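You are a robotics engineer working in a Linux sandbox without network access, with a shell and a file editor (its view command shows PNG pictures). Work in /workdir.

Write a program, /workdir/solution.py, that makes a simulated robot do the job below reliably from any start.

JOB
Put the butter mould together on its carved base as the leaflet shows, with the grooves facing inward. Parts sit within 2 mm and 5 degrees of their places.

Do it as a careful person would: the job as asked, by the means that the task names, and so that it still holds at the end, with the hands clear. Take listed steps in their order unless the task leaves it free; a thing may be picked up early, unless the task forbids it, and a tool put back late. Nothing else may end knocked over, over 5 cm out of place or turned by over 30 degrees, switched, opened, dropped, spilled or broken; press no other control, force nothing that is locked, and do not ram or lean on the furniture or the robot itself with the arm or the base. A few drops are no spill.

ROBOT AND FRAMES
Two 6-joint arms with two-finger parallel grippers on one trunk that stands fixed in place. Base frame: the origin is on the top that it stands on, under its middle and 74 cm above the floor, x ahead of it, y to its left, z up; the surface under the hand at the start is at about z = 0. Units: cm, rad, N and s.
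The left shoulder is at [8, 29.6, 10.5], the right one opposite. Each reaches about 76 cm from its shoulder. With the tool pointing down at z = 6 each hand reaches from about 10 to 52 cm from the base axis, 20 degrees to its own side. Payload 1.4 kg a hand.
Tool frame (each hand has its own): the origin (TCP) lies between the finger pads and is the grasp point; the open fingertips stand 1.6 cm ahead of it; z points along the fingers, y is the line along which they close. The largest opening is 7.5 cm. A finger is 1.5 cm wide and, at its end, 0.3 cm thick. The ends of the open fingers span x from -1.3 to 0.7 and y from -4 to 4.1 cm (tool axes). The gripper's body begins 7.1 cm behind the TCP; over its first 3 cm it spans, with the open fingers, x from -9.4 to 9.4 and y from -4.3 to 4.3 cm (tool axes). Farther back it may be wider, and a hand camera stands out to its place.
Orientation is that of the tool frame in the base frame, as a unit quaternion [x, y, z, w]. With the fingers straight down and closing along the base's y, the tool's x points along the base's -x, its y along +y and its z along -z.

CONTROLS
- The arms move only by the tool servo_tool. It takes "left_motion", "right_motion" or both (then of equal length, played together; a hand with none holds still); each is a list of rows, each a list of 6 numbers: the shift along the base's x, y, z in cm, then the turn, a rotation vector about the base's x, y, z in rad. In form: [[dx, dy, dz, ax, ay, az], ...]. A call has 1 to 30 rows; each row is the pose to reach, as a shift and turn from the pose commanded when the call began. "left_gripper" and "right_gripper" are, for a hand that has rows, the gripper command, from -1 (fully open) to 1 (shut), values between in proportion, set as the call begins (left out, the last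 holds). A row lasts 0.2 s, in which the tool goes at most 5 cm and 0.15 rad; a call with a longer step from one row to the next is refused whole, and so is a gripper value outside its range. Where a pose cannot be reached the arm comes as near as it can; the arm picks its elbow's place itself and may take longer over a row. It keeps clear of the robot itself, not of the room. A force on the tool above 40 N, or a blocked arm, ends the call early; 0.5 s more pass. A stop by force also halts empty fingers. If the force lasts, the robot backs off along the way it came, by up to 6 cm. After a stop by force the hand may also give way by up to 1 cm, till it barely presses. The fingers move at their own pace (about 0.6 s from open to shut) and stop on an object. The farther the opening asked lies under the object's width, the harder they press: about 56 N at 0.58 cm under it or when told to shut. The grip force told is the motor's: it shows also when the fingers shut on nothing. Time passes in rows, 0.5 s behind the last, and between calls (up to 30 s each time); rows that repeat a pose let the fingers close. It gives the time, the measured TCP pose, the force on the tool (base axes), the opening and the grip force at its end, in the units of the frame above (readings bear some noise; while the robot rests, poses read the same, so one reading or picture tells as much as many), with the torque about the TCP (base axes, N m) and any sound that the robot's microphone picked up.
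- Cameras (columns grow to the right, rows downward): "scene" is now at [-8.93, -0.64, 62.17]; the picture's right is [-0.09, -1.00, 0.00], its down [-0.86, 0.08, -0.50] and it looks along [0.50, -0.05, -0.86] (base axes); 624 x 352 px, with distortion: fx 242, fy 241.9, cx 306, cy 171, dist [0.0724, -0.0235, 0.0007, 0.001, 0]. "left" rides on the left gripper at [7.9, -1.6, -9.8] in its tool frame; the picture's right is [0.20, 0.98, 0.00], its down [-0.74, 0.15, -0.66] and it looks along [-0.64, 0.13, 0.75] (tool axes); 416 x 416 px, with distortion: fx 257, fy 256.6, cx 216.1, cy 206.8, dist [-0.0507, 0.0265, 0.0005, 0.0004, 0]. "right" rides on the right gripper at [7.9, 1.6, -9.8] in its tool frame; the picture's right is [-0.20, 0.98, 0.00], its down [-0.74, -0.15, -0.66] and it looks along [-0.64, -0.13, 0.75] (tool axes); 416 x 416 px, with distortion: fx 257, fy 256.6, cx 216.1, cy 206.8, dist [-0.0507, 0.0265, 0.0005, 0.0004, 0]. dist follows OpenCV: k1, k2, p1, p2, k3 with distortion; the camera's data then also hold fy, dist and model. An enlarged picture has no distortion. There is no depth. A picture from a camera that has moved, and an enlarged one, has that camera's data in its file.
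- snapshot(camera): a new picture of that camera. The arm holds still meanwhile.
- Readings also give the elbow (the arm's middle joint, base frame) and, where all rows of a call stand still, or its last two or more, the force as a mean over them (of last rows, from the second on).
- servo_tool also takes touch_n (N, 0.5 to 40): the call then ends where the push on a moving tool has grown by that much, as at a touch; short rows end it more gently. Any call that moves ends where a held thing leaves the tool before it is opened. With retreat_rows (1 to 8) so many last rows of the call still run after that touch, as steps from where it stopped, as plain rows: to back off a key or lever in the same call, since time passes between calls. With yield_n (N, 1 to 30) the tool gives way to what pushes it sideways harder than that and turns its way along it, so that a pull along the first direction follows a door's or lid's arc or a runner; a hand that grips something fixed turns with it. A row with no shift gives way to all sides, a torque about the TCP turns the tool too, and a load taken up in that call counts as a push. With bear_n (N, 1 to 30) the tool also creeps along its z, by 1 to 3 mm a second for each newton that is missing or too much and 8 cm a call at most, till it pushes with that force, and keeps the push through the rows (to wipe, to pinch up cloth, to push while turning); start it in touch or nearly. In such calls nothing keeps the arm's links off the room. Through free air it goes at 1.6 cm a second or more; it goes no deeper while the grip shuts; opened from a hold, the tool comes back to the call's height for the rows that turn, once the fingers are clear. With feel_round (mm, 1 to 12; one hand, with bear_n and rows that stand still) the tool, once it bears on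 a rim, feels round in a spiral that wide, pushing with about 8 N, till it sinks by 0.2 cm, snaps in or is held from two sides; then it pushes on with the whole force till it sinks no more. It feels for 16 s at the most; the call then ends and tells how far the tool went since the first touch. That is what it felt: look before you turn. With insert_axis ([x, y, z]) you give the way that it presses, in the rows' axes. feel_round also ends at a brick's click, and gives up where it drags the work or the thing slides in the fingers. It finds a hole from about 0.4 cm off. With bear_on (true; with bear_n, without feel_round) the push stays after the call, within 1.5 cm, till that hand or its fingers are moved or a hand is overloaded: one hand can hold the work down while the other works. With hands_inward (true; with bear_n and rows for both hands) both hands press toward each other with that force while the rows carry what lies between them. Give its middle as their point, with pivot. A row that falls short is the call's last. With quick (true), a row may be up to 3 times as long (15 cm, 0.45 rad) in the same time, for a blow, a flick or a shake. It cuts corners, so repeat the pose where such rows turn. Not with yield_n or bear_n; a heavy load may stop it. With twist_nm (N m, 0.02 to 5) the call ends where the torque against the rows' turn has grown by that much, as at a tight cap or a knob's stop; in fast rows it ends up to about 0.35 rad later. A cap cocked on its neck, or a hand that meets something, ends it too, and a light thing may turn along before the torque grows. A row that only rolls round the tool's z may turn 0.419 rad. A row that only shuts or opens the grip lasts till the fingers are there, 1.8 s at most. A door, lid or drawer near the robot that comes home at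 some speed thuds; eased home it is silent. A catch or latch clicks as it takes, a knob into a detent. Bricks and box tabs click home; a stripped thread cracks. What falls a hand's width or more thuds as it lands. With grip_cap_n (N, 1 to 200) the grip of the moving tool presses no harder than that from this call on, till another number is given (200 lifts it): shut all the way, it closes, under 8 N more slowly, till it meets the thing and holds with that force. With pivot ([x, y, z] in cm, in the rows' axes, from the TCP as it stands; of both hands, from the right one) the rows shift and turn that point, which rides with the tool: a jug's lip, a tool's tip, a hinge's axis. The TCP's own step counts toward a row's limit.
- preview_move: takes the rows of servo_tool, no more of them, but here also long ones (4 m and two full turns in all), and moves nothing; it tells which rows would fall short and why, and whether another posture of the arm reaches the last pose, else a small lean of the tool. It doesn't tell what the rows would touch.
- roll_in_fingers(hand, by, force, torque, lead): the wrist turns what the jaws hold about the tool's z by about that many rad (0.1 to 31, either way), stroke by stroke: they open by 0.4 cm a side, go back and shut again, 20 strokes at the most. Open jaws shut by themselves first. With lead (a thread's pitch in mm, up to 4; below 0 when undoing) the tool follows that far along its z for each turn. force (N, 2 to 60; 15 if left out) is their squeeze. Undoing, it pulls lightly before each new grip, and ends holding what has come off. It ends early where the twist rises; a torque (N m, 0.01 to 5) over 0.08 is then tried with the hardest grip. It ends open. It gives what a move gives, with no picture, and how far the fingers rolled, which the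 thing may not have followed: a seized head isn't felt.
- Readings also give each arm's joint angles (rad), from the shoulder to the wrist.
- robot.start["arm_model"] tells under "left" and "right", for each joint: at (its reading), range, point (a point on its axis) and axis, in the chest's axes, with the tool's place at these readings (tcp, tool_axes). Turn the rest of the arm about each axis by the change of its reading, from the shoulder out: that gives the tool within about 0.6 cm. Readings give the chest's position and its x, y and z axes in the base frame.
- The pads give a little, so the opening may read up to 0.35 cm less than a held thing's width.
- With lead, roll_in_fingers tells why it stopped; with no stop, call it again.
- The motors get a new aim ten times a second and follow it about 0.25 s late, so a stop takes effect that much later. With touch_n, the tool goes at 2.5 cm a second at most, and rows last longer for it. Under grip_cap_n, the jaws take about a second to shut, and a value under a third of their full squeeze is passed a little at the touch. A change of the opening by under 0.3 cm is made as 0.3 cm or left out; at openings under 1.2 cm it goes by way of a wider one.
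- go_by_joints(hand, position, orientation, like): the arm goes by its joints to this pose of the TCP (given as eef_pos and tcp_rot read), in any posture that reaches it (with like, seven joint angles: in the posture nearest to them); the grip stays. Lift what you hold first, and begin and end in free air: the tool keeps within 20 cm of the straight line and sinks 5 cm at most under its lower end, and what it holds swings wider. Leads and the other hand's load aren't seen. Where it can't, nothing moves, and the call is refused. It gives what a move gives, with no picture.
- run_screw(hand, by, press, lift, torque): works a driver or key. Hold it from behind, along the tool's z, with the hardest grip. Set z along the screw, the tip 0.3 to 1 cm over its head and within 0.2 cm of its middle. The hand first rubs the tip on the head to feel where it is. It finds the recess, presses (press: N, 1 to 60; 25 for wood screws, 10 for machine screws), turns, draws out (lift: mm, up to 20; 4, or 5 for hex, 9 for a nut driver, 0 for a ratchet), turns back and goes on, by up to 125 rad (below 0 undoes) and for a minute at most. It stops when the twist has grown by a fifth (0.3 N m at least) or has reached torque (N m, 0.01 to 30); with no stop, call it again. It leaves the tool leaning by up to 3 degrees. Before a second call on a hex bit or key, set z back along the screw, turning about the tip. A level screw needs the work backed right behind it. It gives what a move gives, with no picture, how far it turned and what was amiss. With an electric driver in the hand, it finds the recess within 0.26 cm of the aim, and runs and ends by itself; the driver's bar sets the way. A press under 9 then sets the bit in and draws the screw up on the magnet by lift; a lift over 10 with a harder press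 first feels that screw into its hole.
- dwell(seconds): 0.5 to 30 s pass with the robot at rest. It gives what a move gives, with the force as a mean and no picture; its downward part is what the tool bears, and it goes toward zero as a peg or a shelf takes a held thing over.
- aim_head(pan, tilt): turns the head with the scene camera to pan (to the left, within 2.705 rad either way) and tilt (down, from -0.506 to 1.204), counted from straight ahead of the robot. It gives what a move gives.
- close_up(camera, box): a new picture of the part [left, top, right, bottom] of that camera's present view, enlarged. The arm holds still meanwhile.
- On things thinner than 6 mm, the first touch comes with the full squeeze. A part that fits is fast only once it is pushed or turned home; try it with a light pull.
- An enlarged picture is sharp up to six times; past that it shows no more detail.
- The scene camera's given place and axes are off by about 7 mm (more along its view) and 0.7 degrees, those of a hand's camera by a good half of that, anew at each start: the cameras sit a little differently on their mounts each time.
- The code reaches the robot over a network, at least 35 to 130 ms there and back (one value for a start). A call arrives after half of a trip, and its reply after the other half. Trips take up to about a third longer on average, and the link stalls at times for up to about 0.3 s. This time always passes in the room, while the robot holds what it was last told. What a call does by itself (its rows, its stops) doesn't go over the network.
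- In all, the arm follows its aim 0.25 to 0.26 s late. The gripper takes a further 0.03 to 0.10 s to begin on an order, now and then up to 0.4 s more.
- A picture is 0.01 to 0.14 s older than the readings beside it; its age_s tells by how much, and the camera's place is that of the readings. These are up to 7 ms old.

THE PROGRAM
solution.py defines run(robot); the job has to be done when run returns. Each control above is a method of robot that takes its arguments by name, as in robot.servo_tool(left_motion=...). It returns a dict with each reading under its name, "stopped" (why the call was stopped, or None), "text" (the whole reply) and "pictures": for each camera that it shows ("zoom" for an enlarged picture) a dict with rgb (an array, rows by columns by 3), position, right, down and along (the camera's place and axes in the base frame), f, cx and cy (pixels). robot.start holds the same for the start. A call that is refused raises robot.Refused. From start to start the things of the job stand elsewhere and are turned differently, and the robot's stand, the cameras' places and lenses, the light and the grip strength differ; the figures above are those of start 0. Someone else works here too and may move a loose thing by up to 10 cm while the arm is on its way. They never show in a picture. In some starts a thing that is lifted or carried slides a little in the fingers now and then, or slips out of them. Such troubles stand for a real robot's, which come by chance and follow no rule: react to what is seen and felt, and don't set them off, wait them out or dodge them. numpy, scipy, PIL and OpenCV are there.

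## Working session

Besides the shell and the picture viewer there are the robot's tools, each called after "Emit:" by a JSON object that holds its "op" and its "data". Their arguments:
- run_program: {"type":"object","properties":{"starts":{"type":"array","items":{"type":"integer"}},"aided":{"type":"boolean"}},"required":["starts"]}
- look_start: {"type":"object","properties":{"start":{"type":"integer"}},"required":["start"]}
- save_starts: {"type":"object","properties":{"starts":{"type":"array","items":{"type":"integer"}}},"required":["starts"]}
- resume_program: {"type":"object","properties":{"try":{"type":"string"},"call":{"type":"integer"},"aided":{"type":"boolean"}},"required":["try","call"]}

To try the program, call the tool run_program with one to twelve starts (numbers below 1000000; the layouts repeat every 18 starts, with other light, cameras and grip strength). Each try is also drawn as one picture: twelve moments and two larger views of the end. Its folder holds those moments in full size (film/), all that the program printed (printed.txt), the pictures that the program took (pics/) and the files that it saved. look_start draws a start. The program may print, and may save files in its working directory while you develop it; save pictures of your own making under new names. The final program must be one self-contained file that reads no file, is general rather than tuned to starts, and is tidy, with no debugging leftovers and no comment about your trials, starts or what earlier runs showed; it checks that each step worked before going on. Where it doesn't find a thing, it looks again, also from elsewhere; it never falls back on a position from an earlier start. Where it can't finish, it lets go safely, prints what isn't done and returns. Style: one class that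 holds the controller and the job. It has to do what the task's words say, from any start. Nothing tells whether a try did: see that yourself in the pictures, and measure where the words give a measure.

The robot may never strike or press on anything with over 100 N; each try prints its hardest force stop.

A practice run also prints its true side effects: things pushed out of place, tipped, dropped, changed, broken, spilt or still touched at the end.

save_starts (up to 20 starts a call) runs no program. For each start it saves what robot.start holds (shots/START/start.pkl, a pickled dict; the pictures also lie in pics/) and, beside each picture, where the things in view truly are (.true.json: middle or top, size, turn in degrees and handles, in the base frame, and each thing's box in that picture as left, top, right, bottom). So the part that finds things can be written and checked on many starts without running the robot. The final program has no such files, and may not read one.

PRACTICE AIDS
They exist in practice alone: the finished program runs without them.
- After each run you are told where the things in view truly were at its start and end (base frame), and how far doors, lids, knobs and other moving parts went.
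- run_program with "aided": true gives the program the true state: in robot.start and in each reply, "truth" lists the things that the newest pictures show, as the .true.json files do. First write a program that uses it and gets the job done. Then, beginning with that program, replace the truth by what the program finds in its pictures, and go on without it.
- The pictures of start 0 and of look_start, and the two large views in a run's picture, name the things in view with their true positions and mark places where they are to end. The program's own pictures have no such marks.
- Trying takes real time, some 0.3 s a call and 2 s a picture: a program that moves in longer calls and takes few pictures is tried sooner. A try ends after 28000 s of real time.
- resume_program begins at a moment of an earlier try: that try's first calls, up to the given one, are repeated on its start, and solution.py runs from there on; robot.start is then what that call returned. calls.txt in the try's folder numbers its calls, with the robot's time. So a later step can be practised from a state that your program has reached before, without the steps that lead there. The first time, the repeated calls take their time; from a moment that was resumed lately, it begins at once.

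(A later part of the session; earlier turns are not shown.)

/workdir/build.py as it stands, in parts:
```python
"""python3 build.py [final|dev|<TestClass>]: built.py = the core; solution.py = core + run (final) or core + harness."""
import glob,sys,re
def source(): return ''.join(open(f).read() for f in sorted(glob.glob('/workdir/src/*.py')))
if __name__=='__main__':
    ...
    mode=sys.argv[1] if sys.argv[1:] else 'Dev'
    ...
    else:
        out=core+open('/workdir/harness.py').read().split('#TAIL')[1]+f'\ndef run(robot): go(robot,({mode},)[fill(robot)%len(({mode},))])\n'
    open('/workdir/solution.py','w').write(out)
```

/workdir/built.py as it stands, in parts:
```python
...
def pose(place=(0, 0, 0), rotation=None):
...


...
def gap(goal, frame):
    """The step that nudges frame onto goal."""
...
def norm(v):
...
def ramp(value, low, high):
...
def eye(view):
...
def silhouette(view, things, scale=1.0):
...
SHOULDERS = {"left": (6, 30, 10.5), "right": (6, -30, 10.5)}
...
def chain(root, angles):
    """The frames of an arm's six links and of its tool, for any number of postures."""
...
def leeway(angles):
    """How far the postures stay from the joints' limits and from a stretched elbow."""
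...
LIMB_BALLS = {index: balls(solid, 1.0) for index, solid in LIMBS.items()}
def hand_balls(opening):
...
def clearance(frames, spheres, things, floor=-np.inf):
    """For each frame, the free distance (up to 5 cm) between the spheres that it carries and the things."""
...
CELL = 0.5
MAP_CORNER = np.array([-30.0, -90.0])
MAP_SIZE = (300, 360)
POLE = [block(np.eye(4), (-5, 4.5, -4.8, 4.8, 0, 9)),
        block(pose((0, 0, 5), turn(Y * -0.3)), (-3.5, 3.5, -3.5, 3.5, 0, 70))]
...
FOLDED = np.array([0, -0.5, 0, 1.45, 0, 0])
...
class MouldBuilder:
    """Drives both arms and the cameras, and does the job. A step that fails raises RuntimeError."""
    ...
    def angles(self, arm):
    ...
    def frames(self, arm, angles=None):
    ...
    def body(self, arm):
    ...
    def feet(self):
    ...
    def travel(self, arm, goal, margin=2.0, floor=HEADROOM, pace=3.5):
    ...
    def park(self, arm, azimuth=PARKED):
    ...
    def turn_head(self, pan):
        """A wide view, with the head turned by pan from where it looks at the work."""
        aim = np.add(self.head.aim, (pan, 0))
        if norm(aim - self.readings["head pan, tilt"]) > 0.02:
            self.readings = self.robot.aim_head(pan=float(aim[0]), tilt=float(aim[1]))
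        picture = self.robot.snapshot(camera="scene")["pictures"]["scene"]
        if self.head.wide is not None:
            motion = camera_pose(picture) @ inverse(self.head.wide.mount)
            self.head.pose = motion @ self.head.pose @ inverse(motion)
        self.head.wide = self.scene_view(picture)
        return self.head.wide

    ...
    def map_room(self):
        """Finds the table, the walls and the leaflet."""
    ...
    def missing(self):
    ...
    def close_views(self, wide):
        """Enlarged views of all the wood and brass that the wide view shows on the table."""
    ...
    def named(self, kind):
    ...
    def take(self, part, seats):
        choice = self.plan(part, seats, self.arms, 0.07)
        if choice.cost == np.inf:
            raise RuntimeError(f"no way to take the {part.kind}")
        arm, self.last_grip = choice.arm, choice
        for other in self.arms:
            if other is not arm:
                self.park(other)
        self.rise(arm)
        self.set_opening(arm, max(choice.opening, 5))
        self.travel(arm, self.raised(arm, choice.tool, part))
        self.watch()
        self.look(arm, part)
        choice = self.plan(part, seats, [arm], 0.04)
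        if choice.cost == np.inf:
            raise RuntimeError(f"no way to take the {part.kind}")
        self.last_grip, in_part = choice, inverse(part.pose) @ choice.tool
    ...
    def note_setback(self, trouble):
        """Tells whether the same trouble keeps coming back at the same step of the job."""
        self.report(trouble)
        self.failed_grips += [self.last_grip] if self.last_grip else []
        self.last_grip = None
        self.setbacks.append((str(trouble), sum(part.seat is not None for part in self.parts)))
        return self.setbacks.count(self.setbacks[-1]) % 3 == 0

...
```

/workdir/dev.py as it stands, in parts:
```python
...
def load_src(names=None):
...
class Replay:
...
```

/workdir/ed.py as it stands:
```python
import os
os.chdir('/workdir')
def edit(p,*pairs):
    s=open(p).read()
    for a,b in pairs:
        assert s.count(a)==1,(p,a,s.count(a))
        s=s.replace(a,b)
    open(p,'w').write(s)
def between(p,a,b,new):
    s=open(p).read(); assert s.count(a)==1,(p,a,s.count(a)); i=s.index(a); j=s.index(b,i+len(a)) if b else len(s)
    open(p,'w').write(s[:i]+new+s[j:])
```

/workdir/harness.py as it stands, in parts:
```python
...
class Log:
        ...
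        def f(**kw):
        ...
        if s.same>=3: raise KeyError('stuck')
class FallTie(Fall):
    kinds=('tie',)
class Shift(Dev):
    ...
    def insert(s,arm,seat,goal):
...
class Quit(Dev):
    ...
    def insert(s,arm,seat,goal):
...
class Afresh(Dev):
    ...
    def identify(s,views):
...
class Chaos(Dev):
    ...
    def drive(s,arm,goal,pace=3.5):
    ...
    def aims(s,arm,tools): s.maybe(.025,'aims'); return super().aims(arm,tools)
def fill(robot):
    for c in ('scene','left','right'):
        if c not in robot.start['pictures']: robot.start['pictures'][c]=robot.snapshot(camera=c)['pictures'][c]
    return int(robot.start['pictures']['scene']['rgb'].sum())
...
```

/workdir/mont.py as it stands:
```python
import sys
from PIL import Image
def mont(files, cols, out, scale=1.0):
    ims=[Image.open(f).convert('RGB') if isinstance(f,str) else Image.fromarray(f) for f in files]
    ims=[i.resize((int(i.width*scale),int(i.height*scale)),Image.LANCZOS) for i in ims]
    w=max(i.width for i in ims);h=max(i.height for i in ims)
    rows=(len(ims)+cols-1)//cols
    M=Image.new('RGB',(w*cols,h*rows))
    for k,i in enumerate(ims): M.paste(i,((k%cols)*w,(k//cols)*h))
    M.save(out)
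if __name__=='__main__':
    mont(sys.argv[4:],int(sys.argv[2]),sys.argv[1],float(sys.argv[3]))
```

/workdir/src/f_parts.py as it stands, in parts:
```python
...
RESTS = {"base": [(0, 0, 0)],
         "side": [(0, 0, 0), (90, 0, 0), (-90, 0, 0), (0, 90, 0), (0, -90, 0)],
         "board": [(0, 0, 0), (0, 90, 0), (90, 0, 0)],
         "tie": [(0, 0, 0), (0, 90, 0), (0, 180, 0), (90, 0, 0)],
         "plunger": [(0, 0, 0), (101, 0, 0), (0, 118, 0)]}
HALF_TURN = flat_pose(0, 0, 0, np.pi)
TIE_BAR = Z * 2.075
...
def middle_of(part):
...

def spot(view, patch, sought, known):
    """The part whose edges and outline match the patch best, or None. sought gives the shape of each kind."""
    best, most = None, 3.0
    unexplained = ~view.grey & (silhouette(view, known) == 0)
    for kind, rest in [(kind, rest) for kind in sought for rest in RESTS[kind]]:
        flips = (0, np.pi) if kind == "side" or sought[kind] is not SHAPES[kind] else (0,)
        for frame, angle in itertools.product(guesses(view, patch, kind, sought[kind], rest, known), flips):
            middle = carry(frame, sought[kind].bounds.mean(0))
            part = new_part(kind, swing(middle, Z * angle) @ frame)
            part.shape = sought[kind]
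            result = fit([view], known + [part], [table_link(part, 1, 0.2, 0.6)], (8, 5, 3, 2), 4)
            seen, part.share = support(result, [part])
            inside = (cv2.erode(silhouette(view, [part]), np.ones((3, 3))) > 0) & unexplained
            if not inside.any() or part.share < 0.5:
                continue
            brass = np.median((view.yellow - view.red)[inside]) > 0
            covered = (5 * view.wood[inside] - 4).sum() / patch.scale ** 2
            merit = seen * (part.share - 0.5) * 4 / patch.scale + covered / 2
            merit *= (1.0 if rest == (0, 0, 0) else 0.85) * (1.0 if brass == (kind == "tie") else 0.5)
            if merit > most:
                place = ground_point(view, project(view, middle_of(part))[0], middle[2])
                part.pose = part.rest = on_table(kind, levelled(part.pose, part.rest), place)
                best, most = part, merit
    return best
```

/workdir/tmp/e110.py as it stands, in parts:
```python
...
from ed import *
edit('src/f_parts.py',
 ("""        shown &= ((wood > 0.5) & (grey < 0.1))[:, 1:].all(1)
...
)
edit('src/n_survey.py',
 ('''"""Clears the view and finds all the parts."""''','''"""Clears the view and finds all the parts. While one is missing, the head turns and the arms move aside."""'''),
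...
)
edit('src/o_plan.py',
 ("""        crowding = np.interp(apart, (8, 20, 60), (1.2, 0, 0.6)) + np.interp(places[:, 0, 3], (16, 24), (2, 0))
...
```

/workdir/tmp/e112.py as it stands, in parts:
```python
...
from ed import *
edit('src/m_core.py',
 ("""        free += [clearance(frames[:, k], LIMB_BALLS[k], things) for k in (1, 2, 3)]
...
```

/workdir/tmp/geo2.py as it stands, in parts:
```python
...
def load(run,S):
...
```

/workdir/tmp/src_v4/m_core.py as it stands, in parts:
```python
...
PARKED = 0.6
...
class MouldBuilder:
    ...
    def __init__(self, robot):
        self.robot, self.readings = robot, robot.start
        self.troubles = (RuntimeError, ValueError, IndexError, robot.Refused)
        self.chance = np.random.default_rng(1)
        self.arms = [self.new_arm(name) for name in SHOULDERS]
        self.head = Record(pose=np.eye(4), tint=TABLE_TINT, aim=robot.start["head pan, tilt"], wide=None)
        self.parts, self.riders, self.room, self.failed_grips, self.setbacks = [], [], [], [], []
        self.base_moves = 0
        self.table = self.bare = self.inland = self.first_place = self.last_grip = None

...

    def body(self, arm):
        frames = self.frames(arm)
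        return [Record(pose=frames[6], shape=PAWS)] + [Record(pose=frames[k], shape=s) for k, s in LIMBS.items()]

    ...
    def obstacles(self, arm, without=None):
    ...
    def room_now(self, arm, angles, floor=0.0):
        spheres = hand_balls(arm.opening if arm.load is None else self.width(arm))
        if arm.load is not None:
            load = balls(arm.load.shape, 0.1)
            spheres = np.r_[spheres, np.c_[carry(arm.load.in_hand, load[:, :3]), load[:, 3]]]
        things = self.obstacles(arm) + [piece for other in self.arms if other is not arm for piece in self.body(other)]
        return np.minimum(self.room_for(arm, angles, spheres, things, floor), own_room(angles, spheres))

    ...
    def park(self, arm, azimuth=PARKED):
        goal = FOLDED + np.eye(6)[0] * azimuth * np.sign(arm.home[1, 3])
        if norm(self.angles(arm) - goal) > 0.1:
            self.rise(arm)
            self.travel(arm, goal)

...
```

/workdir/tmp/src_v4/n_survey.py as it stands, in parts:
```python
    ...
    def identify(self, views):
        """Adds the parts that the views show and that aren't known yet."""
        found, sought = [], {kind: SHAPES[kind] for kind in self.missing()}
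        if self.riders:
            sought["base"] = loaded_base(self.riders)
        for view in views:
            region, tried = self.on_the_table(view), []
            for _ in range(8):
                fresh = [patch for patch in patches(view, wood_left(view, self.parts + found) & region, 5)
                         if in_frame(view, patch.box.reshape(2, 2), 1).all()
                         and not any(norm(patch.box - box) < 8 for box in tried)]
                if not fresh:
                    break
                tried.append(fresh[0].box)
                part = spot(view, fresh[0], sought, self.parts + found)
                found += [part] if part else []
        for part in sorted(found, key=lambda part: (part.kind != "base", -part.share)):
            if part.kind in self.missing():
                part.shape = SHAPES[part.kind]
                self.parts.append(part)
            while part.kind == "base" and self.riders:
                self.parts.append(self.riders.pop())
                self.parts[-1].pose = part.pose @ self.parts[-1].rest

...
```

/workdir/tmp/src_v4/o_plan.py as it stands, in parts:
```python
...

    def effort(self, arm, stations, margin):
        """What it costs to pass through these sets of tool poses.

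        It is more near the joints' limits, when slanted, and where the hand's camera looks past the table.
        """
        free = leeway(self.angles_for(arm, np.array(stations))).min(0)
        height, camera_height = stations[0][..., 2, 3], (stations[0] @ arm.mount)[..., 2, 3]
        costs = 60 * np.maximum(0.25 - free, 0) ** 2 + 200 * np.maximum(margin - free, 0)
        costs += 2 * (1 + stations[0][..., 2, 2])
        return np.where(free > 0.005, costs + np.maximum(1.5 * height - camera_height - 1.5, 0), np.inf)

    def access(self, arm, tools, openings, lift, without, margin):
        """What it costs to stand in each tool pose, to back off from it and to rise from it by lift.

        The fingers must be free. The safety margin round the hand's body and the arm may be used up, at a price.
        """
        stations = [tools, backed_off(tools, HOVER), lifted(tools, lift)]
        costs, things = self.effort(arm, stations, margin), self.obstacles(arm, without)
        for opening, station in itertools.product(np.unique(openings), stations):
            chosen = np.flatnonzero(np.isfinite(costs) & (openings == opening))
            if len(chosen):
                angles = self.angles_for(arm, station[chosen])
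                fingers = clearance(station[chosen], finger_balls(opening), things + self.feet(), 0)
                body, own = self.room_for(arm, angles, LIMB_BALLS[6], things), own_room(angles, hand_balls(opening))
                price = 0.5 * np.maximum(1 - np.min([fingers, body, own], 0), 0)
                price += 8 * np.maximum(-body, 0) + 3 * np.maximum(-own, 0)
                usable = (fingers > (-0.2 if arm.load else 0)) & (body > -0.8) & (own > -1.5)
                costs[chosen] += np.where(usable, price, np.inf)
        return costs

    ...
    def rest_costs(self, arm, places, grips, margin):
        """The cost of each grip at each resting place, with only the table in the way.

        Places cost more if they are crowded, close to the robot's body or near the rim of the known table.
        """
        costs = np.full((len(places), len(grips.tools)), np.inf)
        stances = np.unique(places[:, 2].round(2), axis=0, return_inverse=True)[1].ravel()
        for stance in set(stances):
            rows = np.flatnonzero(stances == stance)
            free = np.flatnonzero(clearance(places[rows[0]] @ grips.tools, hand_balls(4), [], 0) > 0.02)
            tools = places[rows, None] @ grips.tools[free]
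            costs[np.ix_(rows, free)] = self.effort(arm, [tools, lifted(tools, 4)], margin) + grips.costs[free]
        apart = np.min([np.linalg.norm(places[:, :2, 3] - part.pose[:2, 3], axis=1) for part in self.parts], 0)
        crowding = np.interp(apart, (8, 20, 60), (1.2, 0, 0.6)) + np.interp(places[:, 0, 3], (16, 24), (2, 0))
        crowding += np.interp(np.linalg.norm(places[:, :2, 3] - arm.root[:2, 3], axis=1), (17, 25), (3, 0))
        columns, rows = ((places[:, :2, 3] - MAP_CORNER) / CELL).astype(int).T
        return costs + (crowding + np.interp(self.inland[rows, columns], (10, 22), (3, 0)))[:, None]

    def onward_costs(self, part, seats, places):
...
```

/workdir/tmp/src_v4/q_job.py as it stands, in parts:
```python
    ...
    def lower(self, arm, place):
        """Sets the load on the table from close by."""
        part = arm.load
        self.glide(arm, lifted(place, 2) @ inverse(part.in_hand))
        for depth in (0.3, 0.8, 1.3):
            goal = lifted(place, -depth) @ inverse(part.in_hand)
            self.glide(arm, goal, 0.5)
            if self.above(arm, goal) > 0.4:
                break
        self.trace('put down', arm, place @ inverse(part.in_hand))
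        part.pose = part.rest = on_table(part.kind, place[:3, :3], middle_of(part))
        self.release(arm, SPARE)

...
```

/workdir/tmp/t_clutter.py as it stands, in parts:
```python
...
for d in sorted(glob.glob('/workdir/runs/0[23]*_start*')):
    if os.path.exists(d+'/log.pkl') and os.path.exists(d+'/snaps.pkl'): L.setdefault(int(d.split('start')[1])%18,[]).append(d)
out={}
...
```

```bash
cd /workdir && python3 - <<'E'
from ed import edit
edit('harness.py',('''def fill(robot):''','''class Probe(Dev):
    """Asks where the robot's guard stops the right arm before the parked left one."""
    def build(s):
        for a in s.arms: s.drive(a,FOLDED+np.eye(6)[0]*s.angles(a)[0])
        for a in s.arms: s.park(a)
        left,arm=s.arms; rng=np.random.default_rng(0); out=[]
        s.travel(arm,np.array([.9,.1,0,1.2,0,0]))
        while len(out)<160:
            ang=rng.uniform([1.1,.2,-1,-1.2,-1.5,-2],[1.7,1.5,.6,1.5,1.5,2]); t=chain(arm.home,ang)[6]
            if leeway(ang)<.05 or not 4<t[2,3]<30 or t[2,2]>.2: continue
            line=np.linspace(ang-np.eye(6)[0]*.6,ang,16); f=chain(arm.home,line)
            fl=s.frames(left); cl=np.array([[min(clearance(f[i:i+1,k],b,[p])[0] for k,b in ((2,LIMB_BALLS[2]),(3,LIMB_BALLS[3]),(6,hand_balls(4)))) for p in s.body(left)+s.feet()[:1]] for i in range(16)])
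            if cl[-1].min()>3 or cl[0].min()<4.9 or (clearance(f[:,6],hand_balls(4),POLE)<4).any(): continue
            pre=list(chain(arm.home,np.linspace(s.angles(arm),line[0],8)[1:-1])[:,6])
            r=s.robot.preview_move(right_motion=[gap(x,arm.aim).round(5).tolist() for x in pre+list(f[:,6])])
            out.append((line,cl,r['text']))
        pickle.dump((out,s.angles(left)),open('probe.pkl','wb')); print(out[0][2][:500])
def fill(robot):'''))
E
python3 build.py Probe
```

```text
(no output)
```

Emit:
{"op": "run_program", "data": {"starts": [410]}}

```text
start 410: the program ran to its end; ended at 50 s after 166 calls; force stops 0; side effects: none; picture: runs/043_start410/film.png
truly, at the start (base frame, cm): carved mould base middle [41.4, -13.8, 1.1], turned -150.0 degrees; grooved mould side middle [16.5, -9.5, 3.1], turned -34.0 degrees; mould end board middle [37.1, -34.8, 2.7], turned -65.0 degrees; brass tie middle [56.2, -21.5, 1.3], turned -38.0 degrees; grooved mould side middle [20.4, -1.4, 3.1], turned -45.0 degrees; mould end board middle [54.9, -36.6, 2.7], turned -69.0 degrees; brass tie middle [67.2, -28.6, 1.3], turned 66.0 degrees; butter plunger middle [31.2, 3.4, 4.2], turned -108.0 degrees; coarse salt crock middle [21.2, 45.3, 6.0], turned -30.0 degrees; butter mould leaflet middle [60.7, 4.7, 13.3], turned -46.0 degrees
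truly, at the end (base frame, cm): carved mould base middle [41.4, -13.8, 1.1], turned -150.0 degrees; grooved mould side middle [16.5, -9.5, 3.1], turned -34.0 degrees; mould end board middle [37.1, -34.8, 2.7], turned -65.0 degrees; brass tie middle [56.2, -21.5, 1.3], turned -38.0 degrees; grooved mould side middle [20.4, -1.4, 3.1], turned -45.0 degrees; mould end board middle [54.9, -36.6, 2.7], turned -69.0 degrees; butter plunger middle [31.2, 3.4, 4.2], turned -108.0 degrees; coarse salt crock middle [21.2, 45.3, 6.0], turned -30.0 degrees; butter mould leaflet middle [60.7, 4.7, 13.3], turned -46.0 degrees
right hand would fall short: row 21, 22 (row 21: the arm would meet the other arm; short by 1.7 cm and 0.035 rad; no clear posture reaches the last pose from here)
calls 167 real 54 cpu 9 seated 0
```

```bash
cd /workdir && cat > tmp/t_guard.py <<'E'
import sys,pickle,re; sys.path.insert(0,'/workdir')
from dev import *
G=load_src(); globals().update(G)
np.set_printoptions(precision=1,suppress=True,linewidth=170)
out,left=pickle.load(open('runs/043_start410/probe.pkl','rb'))
home=pose(SHOULDERS['right']); lh=pose(SHOULDERS['left'])
print('parked tcp',chain(lh,left)[:,:3,3].round(0).tolist())
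hit=[];free=[]
for line,cl,text in out:
    m=re.search(r'row (\d+): the arm would meet the other arm',text)
    if m and int(m.group(1))>7:
        i=int(m.group(1))-7; f=chain(home,line[i]); hit.append(np.r_[cl[i].min(),cl[i-1].min(),cl[i].argmin(),np.linalg.norm(f[[4,6],:2,3]-lh[:2,3],axis=1),f[6,2,3]])
    elif 'short' not in text: free.append(cl.min())
hit=np.array(hit); print(len(hit),len(free)); print('hit clearance pct',np.percentile(hit[:,0],[0,10,50,90,97,100]),'free',np.percentile(free,[0,10,50,90]))
print(hit[np.argsort(-hit[:,0])][:12]); print(np.bincount(hit[:,2].astype(int)))
E
python3 tmp/t_guard.py
```

```text
parked tcp [[6.0, 30.0, 10.0], [8.0, 31.0, 10.0], [-3.0, 24.0, 34.0], [13.0, 34.0, 51.0], [16.0, 37.0, 45.0], [16.0, 37.0, 45.0], [21.0, 40.0, 29.0]]
94 57
hit clearance pct [-4.8 -4.  -1.9 -0.6  0.4  0.8] free [-4.4 -2.4  0.3  2.2]
[[ 0.8  1.5  5.  19.2  9.6  8.3]
 [ 0.8  1.9  1.  18.8  7.3 17.4]
 [ 0.6  1.5  1.  18.4 18.1 22.7]
 [ 0.3  1.8  5.  20.3  7.4 14.3]
 [-0.2  1.4  1.  19.9  8.4  9.4]
 [-0.4  0.3  1.  16.8 10.  12.5]
 [-0.4  1.8  5.  23.9  7.7  6.8]
 [-0.5  1.6  5.  14.7 12.6 10.9]
 [-0.6  1.1  1.  19.   3.5 18.6]
 [-0.6  1.1  1.  17.9  2.3 20.5]
 [-0.6  1.   1.  16.9 17.6 28.4]
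 [-0.6  0.1  1.  15.6  7.2 15.4]]
[ 0 70  2  0  5 17]
```

```bash
cd /workdir && python3 tmp/t_plan.py > tmp/plan_before.txt 2>&1; python3 - <<'E'
from ed import edit
edit('src/m_core.py',
('''    def body(self, arm):
        frames = self.frames(arm)
''','''    def other(self, arm):
        return next(other for other in self.arms if other is not arm)

    def folded(self, arm, azimuth=PARKED):
        return FOLDED + np.eye(6)[0] * azimuth * np.sign(arm.home[1, 3])

    def body(self, arm, angles=None):
        frames = self.frames(arm, angles)
'''),
('''        things = self.obstacles(arm) + [piece for other in self.arms if other is not arm for piece in self.body(other)]
''','''        things = self.obstacles(arm) + self.body(self.other(arm))
'''),
('''        goal = FOLDED + np.eye(6)[0] * azimuth * np.sign(arm.home[1, 3])
''','''        goal = self.folded(arm, azimuth)
'''))
edit('src/o_plan.py',
('''    def effort(self, arm, stations, margin):
        """What it costs to pass through these sets of tool poses.

        It is more near the joints' limits, when slanted, and where the hand's camera looks past the table.
        """
''','''    def from_rim(self, points):
        """How far inside the known table the points lie."""
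        cells = np.clip((points[..., :2] - MAP_CORNER) / CELL, 0, np.subtract(MAP_SIZE, 1)).astype(int)
        return self.inland[cells[..., 1], cells[..., 0]]

    def effort(self, arm, stations, margin):
        """What it costs to pass through these sets of tool poses.

        It is more near the joints' limits, when slanted, and where the hand's camera looks past the table;
        also with the wrist near the other arm, or low at the known table's rim, where other things may stand.
        """
'''),
('''        costs += 2 * (1 + stations[0][..., 2, 2])
''','''        costs += 2 * (1 + stations[0][..., 2, 2])
        wrists = stations[0][..., :3, 3] - 20 * stations[0][..., :3, 2]
        costs += 6 * ramp(np.linalg.norm(wrists[..., :2] - self.other(arm).home[:2, 3], axis=-1), 24, 16)
        costs += 6 * ramp(self.from_rim(wrists), 14, 7) * ramp(wrists[..., 2], 22, 17)
'''),
('''        costs, things = self.effort(arm, stations, margin), self.obstacles(arm, without)
''','''        costs, other = self.effort(arm, stations, margin), self.other(arm)
        things = self.obstacles(arm, without) + self.body(other, self.folded(other))
'''),
('''        columns, rows = ((places[:, :2, 3] - MAP_CORNER) / CELL).astype(int).T
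        return costs + (crowding + np.interp(self.inland[rows, columns], (10, 22), (3, 0)))[:, None]
''','''        return costs + (crowding + np.interp(self.from_rim(places[:, :3, 3]), (10, 22), (3, 0)))[:, None]
'''))
import glob
for f in glob.glob('src/*.py'):
    t=open(f).read()
    old='''        for other in self.arms:
            if other is not arm:
                self.park(other)
'''
    if old in t: open(f,'w').write(t.replace(old,'        self.park(self.other(arm))\n')); print(f)
E
python3 build.py Dev; python3 tmp/t_plan.py > tmp/plan_after.txt 2>&1; diff <(cut -d' ' -f1,3- tmp/plan_before.txt) <(cut -d' ' -f1,3- tmp/plan_after.txt) | grep '^[<>]' | cut -c1-190
```

```text
src/q_job.py
< 2 si:r0.1/0 si:r0.0/0 bo:r0.1/7 bo:r0.8/15 ti:r1.0/8 ti:r6.5/23~-20 pl:r0.7/15
> 2 si:r0.1/0 si:r0.0/0 bo:r0.1/7 bo:r0.8/15 ti:r1.0/8 ti:r6.5/23~-20 pl:r0.8/15
< 8 si:r0.3/7 si:r7.1/15~40 bo:r0.7/8 bo:r34.0/15>(36,-2) bo:l25.8/52 ti:r1.0/7 ti:r34.3/23>(24,-8) ti:l27.0/52 pl:r0.9/22
> 8 si:r0.3/7 si:r7.1/15~40 bo:r0.7/8 bo:r34.0/15>(36,-2) bo:l25.8/52 ti:r1.0/7 ti:r34.6/23>(26,-9) ti:l29.4/52 pl:r0.9/22
< 10 si:r0.0/0 si:r0.0/0 bo:r0.1/7 bo:r0.2/8 ti:r1.2/0 ti:r1.9/23 pl:r0.9/22
> 10 si:r0.0/0 si:r0.0/0 bo:r0.1/7 bo:r0.2/8 ti:r1.2/0 ti:r1.9/23 pl:r0.9/23
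< 14 si:r0.1/7 si:r0.1/8 bo:r0.6/7 bo:r12.4/22>(25,14) bo:l3.5/38 ti:r1.8/22 ti:r13.5/45>(26,18) ti:l3.6/38 pl:r0.4/15
> 14 si:r0.1/7 si:r0.1/8 bo:r0.6/7 bo:r12.9/38>(33,19) bo:l4.1/38 ti:r1.8/22 ti:r13.7/45>(25,-12) ti:l8.6/38~-20 pl:r0.4/15
```

```bash
cd /workdir && python3 - <<'E'
from ed import edit
edit('src/q_job.py',('self.setbacks.append((str(trouble), sum(','self.setbacks.append((str(trouble).split(":")[0], sum('))
edit('harness.py',('''class FallTie(Fall):''','''class FallSide(Fall):
    kinds=('side',)
class FallTie(Fall):'''))
E
python3 build.py FallSide; awk 'length>120' built.py
```

```text
(no output)
```

Emit:
{"op": "run_program", "data": {"starts": [338,340,341,344,345,346,348,353]}}

```text
start 338: the program ran to its end; ended at 560 s after 354 calls; force stops 0; side effects: none; picture: runs/044_start338/film.png
truly, at the start (base frame, cm): carved mould base middle [41.4, -13.8, 1.1], turned -150.0 degrees; grooved mould side middle [16.5, -9.5, 3.1], turned -34.0 degrees; mould end board middle [37.1, -34.8, 2.7], turned -65.0 degrees; brass tie middle [56.2, -21.5, 1.3], turned -38.0 degrees; grooved mould side middle [20.4, -1.4, 3.1], turned -45.0 degrees; mould end board middle [54.9, -36.6, 2.7], turned -69.0 degrees; brass tie middle [67.2, -28.6, 1.3], turned 66.0 degrees; butter plunger middle [31.2, 3.4, 4.2], turned -108.0 degrees; coarse salt crock middle [21.2, 45.3, 6.0], turned -30.0 degrees; butter mould leaflet middle [60.7, 4.7, 13.3], turned -46.0 degrees
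truly, at the end (base frame, cm): carved mould base middle [39.1, -17.0, 1.1], turned -130.0 degrees; grooved mould side middle [36.3, -14.5, 4.5], turned -130.0 degrees; mould end board middle [35.3, -21.4, 4.9], turned -130.0 degrees; brass tie middle [43.9, -11.3, 7.1], turned -131.0 degrees; grooved mould side middle [42.0, -19.3, 4.5], turned 50.0 degrees; mould end board middle [42.9, -12.5, 4.9], turned -130.0 degrees; brass tie middle [34.3, -22.6, 7.1], turned 50.0 degrees; butter plunger middle [39.0, -17.0, 6.4], turned -130.0 degrees; coarse salt crock middle [21.2, 45.3, 6.0], turned -30.0 degrees
52 the side slipped out of the fingers
The butter mould is put together.
calls 355 real 520 cpu 49 seated 7

start 340: the program ran to its end; ended at 578 s after 359 calls; force stops 0; side effects: none; picture: runs/044_start340/film.png
truly, at the start (base frame, cm): carved mould base middle [41.6, 10.4, 1.1], turned -88.0 degrees; grooved mould side middle [42.8, 45.0, 3.1], turned -134.0 degrees; mould end board middle [19.6, 10.4, 2.7], turned -155.0 degrees; brass tie middle [24.1, 27.5, 1.3], turned -93.0 degrees; grooved mould side middle [56.9, 35.2, 3.1], turned -123.0 degrees; mould end board middle [29.6, -0.6, 2.7], turned -145.0 degrees; brass tie middle [12.9, -0.7, 1.3], turned 158.0 degrees; butter plunger middle [59.7, 21.2, 4.2], turned 157.0 degrees; glazed butter bowl middle [23.5, -43.3, 3.6], turned 135.0 degrees; butter mould leaflet middle [60.2, -5.8, 13.3], turned -135.0 degrees
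truly, at the end (base frame, cm): carved mould base middle [41.6, 10.4, 1.1], turned -88.0 degrees; grooved mould side middle [45.3, 10.6, 4.5], turned 92.0 degrees; mould end board middle [41.3, 16.2, 4.9], turned -87.0 degrees; brass tie middle [41.2, 17.8, 7.1], turned -88.0 degrees; grooved mould side middle [37.9, 10.3, 4.5], turned -87.0 degrees; mould end board middle [41.8, 4.6, 4.9], turned -87.0 degrees; brass tie middle [41.9, 3.1, 7.1], turned -87.0 degrees; butter plunger middle [41.5, 10.4, 6.4], turned 93.0 degrees; glazed butter bowl middle [23.5, -43.3, 3.6], turned 135.0 degrees
22 a side has its grooves on the other face
48 the side slipped out of the fingers
The butter mould is put together.
calls 360 real 563 cpu 49 seated 7

start 341: the program ran to its end; ended at 679 s after 416 calls; force stops 0; side effects: none; picture: runs/044_start341/film.png
truly, at the start (base frame, cm): carved mould base middle [43.1, -11.7, 1.1], turned 33.0 degrees; grooved mould side middle [15.3, -14.1, 3.1], turned -31.0 degrees; mould end board middle [42.8, -32.9, 2.7], turned -39.0 degrees; brass tie middle [55.3, -17.7, 1.3], turned 159.0 degrees; grooved mould side middle [30.3, 10.9, 3.1], turned -22.0 degrees; mould end board middle [60.5, -36.1, 2.7], turned -56.0 degrees; brass tie middle [73.6, -30.9, 1.3], turned 68.0 degrees; butter plunger middle [26.2, -26.2, 4.2], turned 96.0 degrees; coarse salt crock middle [21.2, 45.3, 6.0], turned -30.0 degrees; butter mould leaflet middle [63.7, 2.2, 13.3], turned -44.0 degrees
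truly, at the end (base frame, cm): carved mould base middle [41.8, -13.6, 1.1], turned 53.0 degrees; grooved mould side middle [38.8, -11.3, 4.5], turned -127.0 degrees; mould end board middle [38.3, -18.2, 4.9], turned -127.0 degrees; brass tie middle [46.2, -7.6, 7.1], turned 52.0 degrees; grooved mould side middle [44.7, -15.7, 4.5], turned 53.0 degrees; mould end board middle [45.2, -8.9, 4.9], turned -127.0 degrees; brass tie middle [37.3, -19.4, 7.1], turned 53.0 degrees; butter plunger middle [41.7, -13.6, 6.4], turned 53.0 degrees; coarse salt crock middle [21.2, 45.3, 6.0], turned -30.0 degrees
54 the side slipped out of the fingers
The butter mould is put together.
calls 417 real 633 cpu 53 seated 7

start 344: the program ran to its end; ended at 517 s after 312 calls; force stops 0; side effects: none; picture: runs/044_start344/film.png
truly, at the start (base frame, cm): carved mould base middle [34.4, -16.7, 1.1], turned 44.0 degrees; grooved mould side middle [8.8, -10.9, 3.1], turned -6.0 degrees; mould end board middle [37.2, -31.5, 2.7], turned -31.0 degrees; brass tie middle [48.8, -28.9, 1.3], turned 62.0 degrees; grooved mould side middle [17.7, -6.7, 3.1], turned -36.0 degrees; mould end board middle [42.3, -41.9, 2.7], turned -52.0 degrees; brass tie middle [57.0, -41.2, 1.3], turned 164.0 degrees; butter plunger middle [20.7, 15.5, 4.2], turned 58.0 degrees; butter mould leaflet middle [59.2, -4.2, 13.3], turned -46.0 degrees; coarse salt crock middle [14.1, 45.3, 6.0], turned -30.0 degrees
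truly, at the end (base frame, cm): carved mould base middle [34.4, -16.7, 1.1], turned 44.0 degrees; grooved mould side middle [31.8, -14.1, 4.5], turned -136.0 degrees; mould end board middle [38.5, -12.6, 4.9], turned -135.0 degrees; brass tie middle [29.1, -21.9, 7.1], turned 44.0 degrees; grooved mould side middle [36.9, -19.4, 4.5], turned 44.0 degrees; mould end board middle [30.1, -20.8, 4.9], turned -135.0 degrees; brass tie middle [39.7, -11.6, 7.1], turned 45.0 degrees; butter plunger middle [34.4, -16.8, 6.4], turned 44.0 degrees; coarse salt crock middle [14.1, 45.3, 6.0], turned -30.0 degrees
36 the side slipped out of the fingers
The butter mould is put together.
calls 313 real 512 cpu 47 seated 7

start 345: the program ran to its end; ended at 550 s after 338 calls; force stops 0; side effects: none; picture: runs/044_start345/film.png
truly, at the start (base frame, cm): carved mould base middle [36.5, -16.7, 1.1], turned -141.0 degrees; grooved mould side middle [17.8, -9.7, 3.1], turned -30.0 degrees; mould end board middle [46.2, -36.6, 2.7], turned -75.0 degrees; brass tie middle [74.4, -30.3, 1.3], turned -99.0 degrees; grooved mould side middle [24.0, 1.0, 3.1], turned -26.0 degrees; mould end board middle [56.3, -30.2, 2.7], turned -45.0 degrees; brass tie middle [64.4, -35.8, 1.3], turned -140.0 degrees; butter plunger middle [28.3, 12.6, 4.2], turned 46.0 degrees; coarse salt crock middle [21.2, 45.3, 6.0], turned -30.0 degrees; butter mould leaflet middle [57.4, 1.1, 13.3], turned -51.0 degrees
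truly, at the end (base frame, cm): carved mould base middle [36.5, -16.7, 1.1], turned -141.0 degrees; grooved mould side middle [34.2, -13.8, 4.5], turned -141.0 degrees; mould end board middle [32.0, -20.4, 4.9], turned -141.0 degrees; brass tie middle [30.8, -21.5, 7.1], turned -140.0 degrees; grooved mould side middle [38.8, -19.5, 4.5], turned 39.0 degrees; mould end board middle [41.0, -13.0, 4.9], turned -141.0 degrees; brass tie middle [42.2, -12.0, 7.1], turned -141.0 degrees; butter plunger middle [36.6, -16.6, 6.4], turned 39.0 degrees; coarse salt crock middle [21.2, 45.3, 6.0], turned -30.0 degrees
33 the side slipped out of the fingers
The butter mould is put together.
calls 339 real 501 cpu 47 seated 7

start 346: the program ran to its end; ended at 568 s after 340 calls; force stops 0; side effects: none; picture: runs/044_start346/film.png
truly, at the start (base frame, cm): carved mould base middle [30.3, -27.0, 1.1], turned 49.0 degrees; grooved mould side middle [15.1, -4.8, 3.1], turned -61.0 degrees; mould end board middle [43.8, -31.7, 2.7], turned -50.0 degrees; brass tie middle [40.7, -13.2, 1.3], turned 177.0 degrees; grooved mould side middle [20.9, 2.8, 3.1], turned -31.0 degrees; mould end board middle [50.1, -40.1, 2.7], turned -37.0 degrees; brass tie middle [65.6, -28.2, 1.3], turned -84.0 degrees; butter plunger middle [42.3, -0.3, 4.2], turned 149.0 degrees; coarse salt crock middle [21.2, 45.3, 6.0], turned -30.0 degrees; butter mould leaflet middle [53.7, 13.2, 13.3], turned -45.0 degrees
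truly, at the end (base frame, cm): carved mould base middle [30.3, -27.0, 1.1], turned 49.0 degrees; grooved mould side middle [27.5, -24.5, 4.5], turned -131.0 degrees; mould end board middle [26.5, -31.3, 4.9], turned -131.0 degrees; brass tie middle [35.1, -21.3, 7.1], turned 49.0 degrees; grooved mould side middle [33.1, -29.4, 4.5], turned 49.0 degrees; mould end board middle [34.1, -22.5, 4.9], turned -131.0 degrees; brass tie middle [25.5, -32.6, 7.1], turned -130.0 degrees; butter plunger middle [30.3, -26.9, 6.4], turned 49.0 degrees; coarse salt crock middle [21.2, 45.3, 6.0], turned -30.0 degrees
36 the side slipped out of the fingers
The butter mould is put together.
calls 341 real 542 cpu 48 seated 7

start 348: the program ran to its end; ended at 663 s after 376 calls; force stops 0; side effects: none; picture: runs/044_start348/film.png
truly, at the start (base frame, cm): carved mould base middle [25.4, -9.6, 1.1], turned -140.0 degrees; grooved mould side middle [3.7, -14.1, 3.1], turned -36.0 degrees; mould end board middle [35.4, -31.5, 2.7], turned -53.0 degrees; brass tie middle [46.8, -22.2, 1.3], turned 16.0 degrees; grooved mould side middle [10.7, 4.5, 3.1], turned -73.0 degrees; mould end board middle [35.3, -38.9, 2.7], turned -22.0 degrees; brass tie middle [16.2, -24.6, 1.3], turned 110.0 degrees; butter plunger middle [21.6, 23.5, 4.2], turned -43.0 degrees; coarse salt crock middle [10.6, 48.8, 6.0], turned -30.0 degrees; butter mould leaflet middle [51.6, 8.1, 13.3], turned -44.0 degrees
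truly, at the end (base frame, cm): carved mould base middle [25.4, -9.6, 1.1], turned -140.0 degrees; grooved mould side middle [23.1, -6.7, 4.5], turned -140.0 degrees; mould end board middle [20.9, -13.3, 4.9], turned 39.0 degrees; brass tie middle [19.7, -14.4, 7.1], turned -141.0 degrees; grooved mould side middle [27.7, -12.5, 4.5], turned 40.0 degrees; mould end board middle [29.9, -5.9, 4.9], turned -141.0 degrees; brass tie middle [31.1, -4.8, 7.1], turned 39.0 degrees; butter plunger middle [25.4, -9.6, 6.4], turned -140.0 degrees; coarse salt crock middle [10.6, 48.8, 6.0], turned -30.0 degrees
36 the side slipped out of the fingers
The butter mould is put together.
calls 377 real 603 cpu 55 seated 7

start 353: the program ran to its end; ended at 476 s after 296 calls; force stops 0; side effects: none; picture: runs/044_start353/film.png
truly, at the start (base frame, cm): carved mould base middle [39.1, -14.5, 1.1], turned -78.0 degrees; grooved mould side middle [14.1, -4.1, 3.1], turned -37.0 degrees; mould end board middle [44.6, -30.6, 2.7], turned -71.0 degrees; brass tie middle [44.3, -40.3, 1.3], turned -125.0 degrees; grooved mould side middle [20.3, -2.5, 3.1], turned -50.0 degrees; mould end board middle [56.0, -30.3, 2.7], turned -7.0 degrees; brass tie middle [65.7, -36.7, 1.3], turned -114.0 degrees; butter plunger middle [29.5, 3.7, 4.2], turned 135.0 degrees; coarse salt crock middle [21.2, 45.3, 6.0], turned -30.0 degrees; butter mould leaflet middle [62.6, -1.8, 13.3], turned -51.0 degrees
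truly, at the end (base frame, cm): carved mould base middle [39.1, -14.4, 1.1], turned -78.0 degrees; grooved mould side middle [35.4, -15.2, 4.5], turned -79.0 degrees; mould end board middle [40.2, -20.1, 4.9], turned -78.0 degrees; brass tie middle [40.6, -21.8, 7.1], turned -78.0 degrees; grooved mould side middle [42.7, -13.7, 4.5], turned 102.0 degrees; mould end board middle [37.9, -8.8, 4.9], turned -78.0 degrees; brass tie middle [37.6, -7.2, 7.1], turned -79.0 degrees; butter plunger middle [39.2, -14.5, 6.4], turned 102.0 degrees; coarse salt crock middle [21.2, 45.3, 6.0], turned -30.0 degrees
33 the side slipped out of the fingers
The butter mould is put together.
calls 297 real 462 cpu 47 seated 7
```

```bash
cd /workdir && cat > tmp/t_ident.py <<'E'
import sys,pickle,glob,os; sys.path.insert(0,'/workdir')
from dev import *
from multiprocessing import Pool
G=load_src(); globals().update(G)
def one(d):
    try:
        log=pickle.load(open(d+'/log.pkl','rb')); r=Replay(log); b=MouldBuilder(r)
        r.i=[e[0] for e in log].index('aim_head'); b.readings=log[r.i-1][2]
        b.map_room(); wide=b.turn_head(0); views=b.close_views(wide); b.identify(views)
        return d[-12:],b.missing(),[(p.kind,round(p.pose[2,2],1)) for p in b.parts if p.pose[2,2]<.9]
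    except Exception as e: return d[-12:],'ERR',repr(e)[:50]
ds=[d for d in sorted(glob.glob('runs/0[234]*_start*')) if os.path.exists(d+'/log.pkl') and d[5:8] not in ('040','041','042','043')]
cv2.setNumThreads(1)
with Pool(min(os.cpu_count(),6)) as p: res=p.map(one,ds)
print(len(res),'logs;',sum(r[1]=='ERR' for r in res),'not replayable'); print([r for r in res if r[1]!='ERR' and (r[1] or r[2])])
E
OMP_NUM_THREADS=1 timeout 570 python3 tmp/t_ident.py
```

```text
Traceback (most recent call last):
  File "/workdir/tmp/t_ident.py", line 14, in <module>
    with Pool(min(os.cpu_count(),6)) as p: res=p.map(one,ds)
                                               ~~~~~^^^^^^^^
_pickle.PicklingError: Can't pickle <function one at 0x7f16dbfd1580>: attribute lookup one on built failed
```

```bash
cd /workdir && sed -i "s/globals().update(G)/globals().update({k:v for k,v in G.items() if not k.startswith('__')})/" tmp/t_ident.py && nproc && OMP_NUM_THREADS=1 timeout 3000 python3 tmp/t_ident.py
```

```text
2
Still running in the background as job /tmp/bash_jobs.1000/77405a61d6cf (pid 13749).
```

```bash
cat /tmp/bash_jobs.1000/77405a61d6cf/stdout /tmp/bash_jobs.1000/77405a61d6cf/stderr | cut -c1-1500; cd /workdir && python3 build.py final && python3 tmp/unused.py; awk 'length>120' solution.py; grep -c -E "self\.(note|trace|report)\(" solution.py; diff tmp/final_v3.py solution.py | grep -c '^[<>]'
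```

```text
2
99 logs; 0 not replayable
[('032_start260', [], [('side', np.float64(0.0))])]
0
39
```

```bash
cd /workdir && grep -E "survey:|TROUBLE" runs/032_start260/dev.txt | cut -c1-220 | head -3; cat > tmp/t_ident1.py <<'E'
import sys,pickle,glob,os; sys.path.insert(0,'/workdir')
from dev import *
G=load_src(); globals().update({k:v for k,v in G.items() if not k.startswith('__')})
np.set_printoptions(precision=1,suppress=True)
log=pickle.load(open('runs/032_start260/log.pkl','rb'))
for n in (5,3):
    RESTS['side']=RESTS['side'][:n]
    r=Replay(log); b=MouldBuilder(r)
    r.i=[e[0] for e in log].index('aim_head'); b.readings=log[r.i-1][2]
    b.map_room(); wide=b.turn_head(0); views=b.close_views(wide); b.identify(views)
    print(n,[(p.kind,middle_of(p),p.pose[2,:3],round(p.share,2)) for p in b.parts if p.kind=='side'])
ims=[]
for v in views:
    im=v.rgb.copy(); c,_=cv2.findContours(silhouette(v,b.named('side')),0,1); cv2.drawContours(im,c,-1,(0,255,255),1); ims.append(im[...,::-1])
cv2.imwrite('tmp/v260.png',np.hstack([cv2.resize(i,(624,352)) for i in ims[:2]]))
E
python3 tmp/t_ident1.py
```

```text
18 14s survey: base(46.7,-16.9,1.1) board(30.3,-31.6,2.7) plunger(27.6,12.2,4.2) tie(27.7,-15.7,1.3) board(47.5,-40.3,2.7) side(19.4,-4.7,3.1) tie(54.3,-47.2,1.3) side(18.5,-17.0,3.1)
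56 87s TROUBLE T look in build/advance/insert
66 93s survey: base(44.4,-20.0,1.1) board(30.4,-31.7,2.7) plunger(27.7,12.3,4.2) tie(27.8,-15.7,1.3) board(47.5,-40.4,2.7) side(21.3,-41.6,26.4)T28 tie(54.3,-47.2,1.3) side(18.6,-17.0,3.1)
5 [('side', array([19.2, -4.5,  3.1]), array([0., 0., 1.]), np.float64(0.96)), ('side', array([ 14.3, -14.1,   8. ]), array([1., 0., 0.]), np.float64(0.86))]
3 [('side', array([19.2, -4.5,  3.1]), array([0., 0., 1.]), np.float64(0.96)), ('side', array([ 18.3, -17. ,   3.1]), array([0., 0., 1.]), np.float64(0.76))]
```

View /workdir/tmp/v260.png

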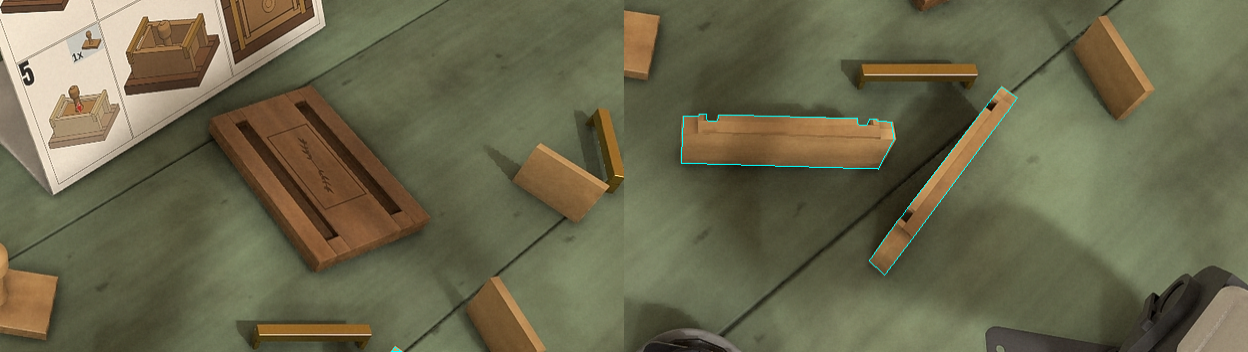

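```bash
cd /workdir && python3 - <<'E'
from ed import edit
edit('src/f_parts.py',(', (0, 90, 0), (0, -90, 0)],\n         "board"','],\n         "board"'),
('''HALF_TURN = flat_pose''','''ON_END = [(0, 90, 0), (0, -90, 0)]
HALF_TURN = flat_pose'''),
('def spot(view, patch, sought, known):','def spot(view, patch, sought, rests, known):'),
('for rest in RESTS[kind]]:','for rest in rests[kind]]:'))
edit('src/n_survey.py',('spot(view, fresh[0], sought, self.parts + found)','spot(view, fresh[0], sought, self.rests, self.parts + found)'))
edit('src/m_core.py',('        self.base_moves = 0\n','        self.rests, self.base_moves = dict(RESTS), 0\n'))
edit('src/q_job.py',('''        """Sets the load on the table from close by."""
        part = arm.load
''','''        """Sets the load on the table from close by. Once a side has been stood on end, it is also sought that way."""
        part = arm.load
        if part.kind == "side" and abs(place[2, 0]) > 0.9:
            self.rests["side"] = RESTS["side"] + ON_END
'''))
E
python3 build.py final && python3 tmp/unused.py; awk 'length>120' solution.py; diff tmp/final_v3.py solution.py; python3 tmp/t_ident1.py | head -1
```

```text
699a700
> ON_END = [(0, 90, 0), (0, -90, 0)]
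815c816
< def spot(view, patch, sought, known):
---
> def spot(view, patch, sought, rests, known):
819c820
<     for kind, rest in [(kind, rest) for kind in sought for rest in RESTS[kind]]:
---
>     for kind, rest in [(kind, rest) for kind in sought for rest in rests[kind]]:
1002c1003
<         self.base_moves = 0
---
>         self.rests, self.base_moves = dict(RESTS), 0
1039,1040c1040,1047
<     def body(self, arm):
<         frames = self.frames(arm)
---
>     def other(self, arm):
>         return next(other for other in self.arms if other is not arm)
> 
>     def folded(self, arm, azimuth=PARKED):
>         return FOLDED + np.eye(6)[0] * azimuth * np.sign(arm.home[1, 3])
> 
>     def body(self, arm, angles=None):
>         frames = self.frames(arm, angles)
1063c1070
<         things = self.obstacles(arm) + [piece for other in self.arms if other is not arm for piece in self.body(other)]
---
>         things = self.obstacles(arm) + self.body(self.other(arm))
1171c1178
<         goal = FOLDED + np.eye(6)[0] * azimuth * np.sign(arm.home[1, 3])
---
>         goal = self.folded(arm, azimuth)
1265c1272
<                 part = spot(view, fresh[0], sought, self.parts + found)
---
>                 part = spot(view, fresh[0], sought, self.rests, self.parts + found)
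1367a1375,1379
>     def from_rim(self, points):
>         """How far inside the known table the points lie."""
>         cells = np.clip((points[..., :2] - MAP_CORNER) / CELL, 0, np.subtract(MAP_SIZE, 1)).astype(int)
>         return self.inland[cells[..., 1], cells[..., 0]]
> 
1371c1383,1384
<         It is more near the joints' limits, when slanted, and where the hand's camera looks past the table.
---
>         It is more near the joints' limits, when slanted, and where the hand's camera looks past the table;
>         also with the wrist near the other arm, or low at the known table's rim, where other things may stand.
1376a1390,1392
>         wrists = stations[0][..., :3, 3] - 20 * stations[0][..., :3, 2]
>         costs += 6 * ramp(np.linalg.norm(wrists[..., :2] - self.other(arm).home[:2, 3], axis=-1), 24, 16)
>         costs += 6 * ramp(self.from_rim(wrists), 14, 7) * ramp(wrists[..., 2], 22, 17)
1385c1401,1402
<         costs, things = self.effort(arm, stations, margin), self.obstacles(arm, without)
---
>         costs, other = self.effort(arm, stations, margin), self.other(arm)
>         things = self.obstacles(arm, without) + self.body(other, self.folded(other))
1464,1465c1481
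<         columns, rows = ((places[:, :2, 3] - MAP_CORNER) / CELL).astype(int).T
<         return costs + (crowding + np.interp(self.inland[rows, columns], (10, 22), (3, 0)))[:, None]
---
>         return costs + (crowding + np.interp(self.from_rim(places[:, :3, 3]), (10, 22), (3, 0)))[:, None]
1775,1777c1791
<         for other in self.arms:
<             if other is not arm:
<                 self.park(other)
---
>         self.park(self.other(arm))
1828c1842
<         """Sets the load on the table from close by."""
---
>         """Sets the load on the table from close by. Once a side has been stood on end, it is also sought that way."""
1829a1844,1845
>         if part.kind == "side" and abs(place[2, 0]) > 0.9:
>             self.rests["side"] = RESTS["side"] + ON_END
1978c1994
<         self.setbacks.append((str(trouble), sum(part.seat is not None for part in self.parts)))
---
>         self.setbacks.append((str(trouble).split(":")[0], sum(part.seat is not None for part in self.parts)))
5 [('side', array([19.2, -4.5,  3.1]), array([0., 0., 1.]), np.float64(0.96)), ('side', array([ 18.3, -17. ,   3.1]), array([0., 0., 1.]), np.float64(0.76))]
```

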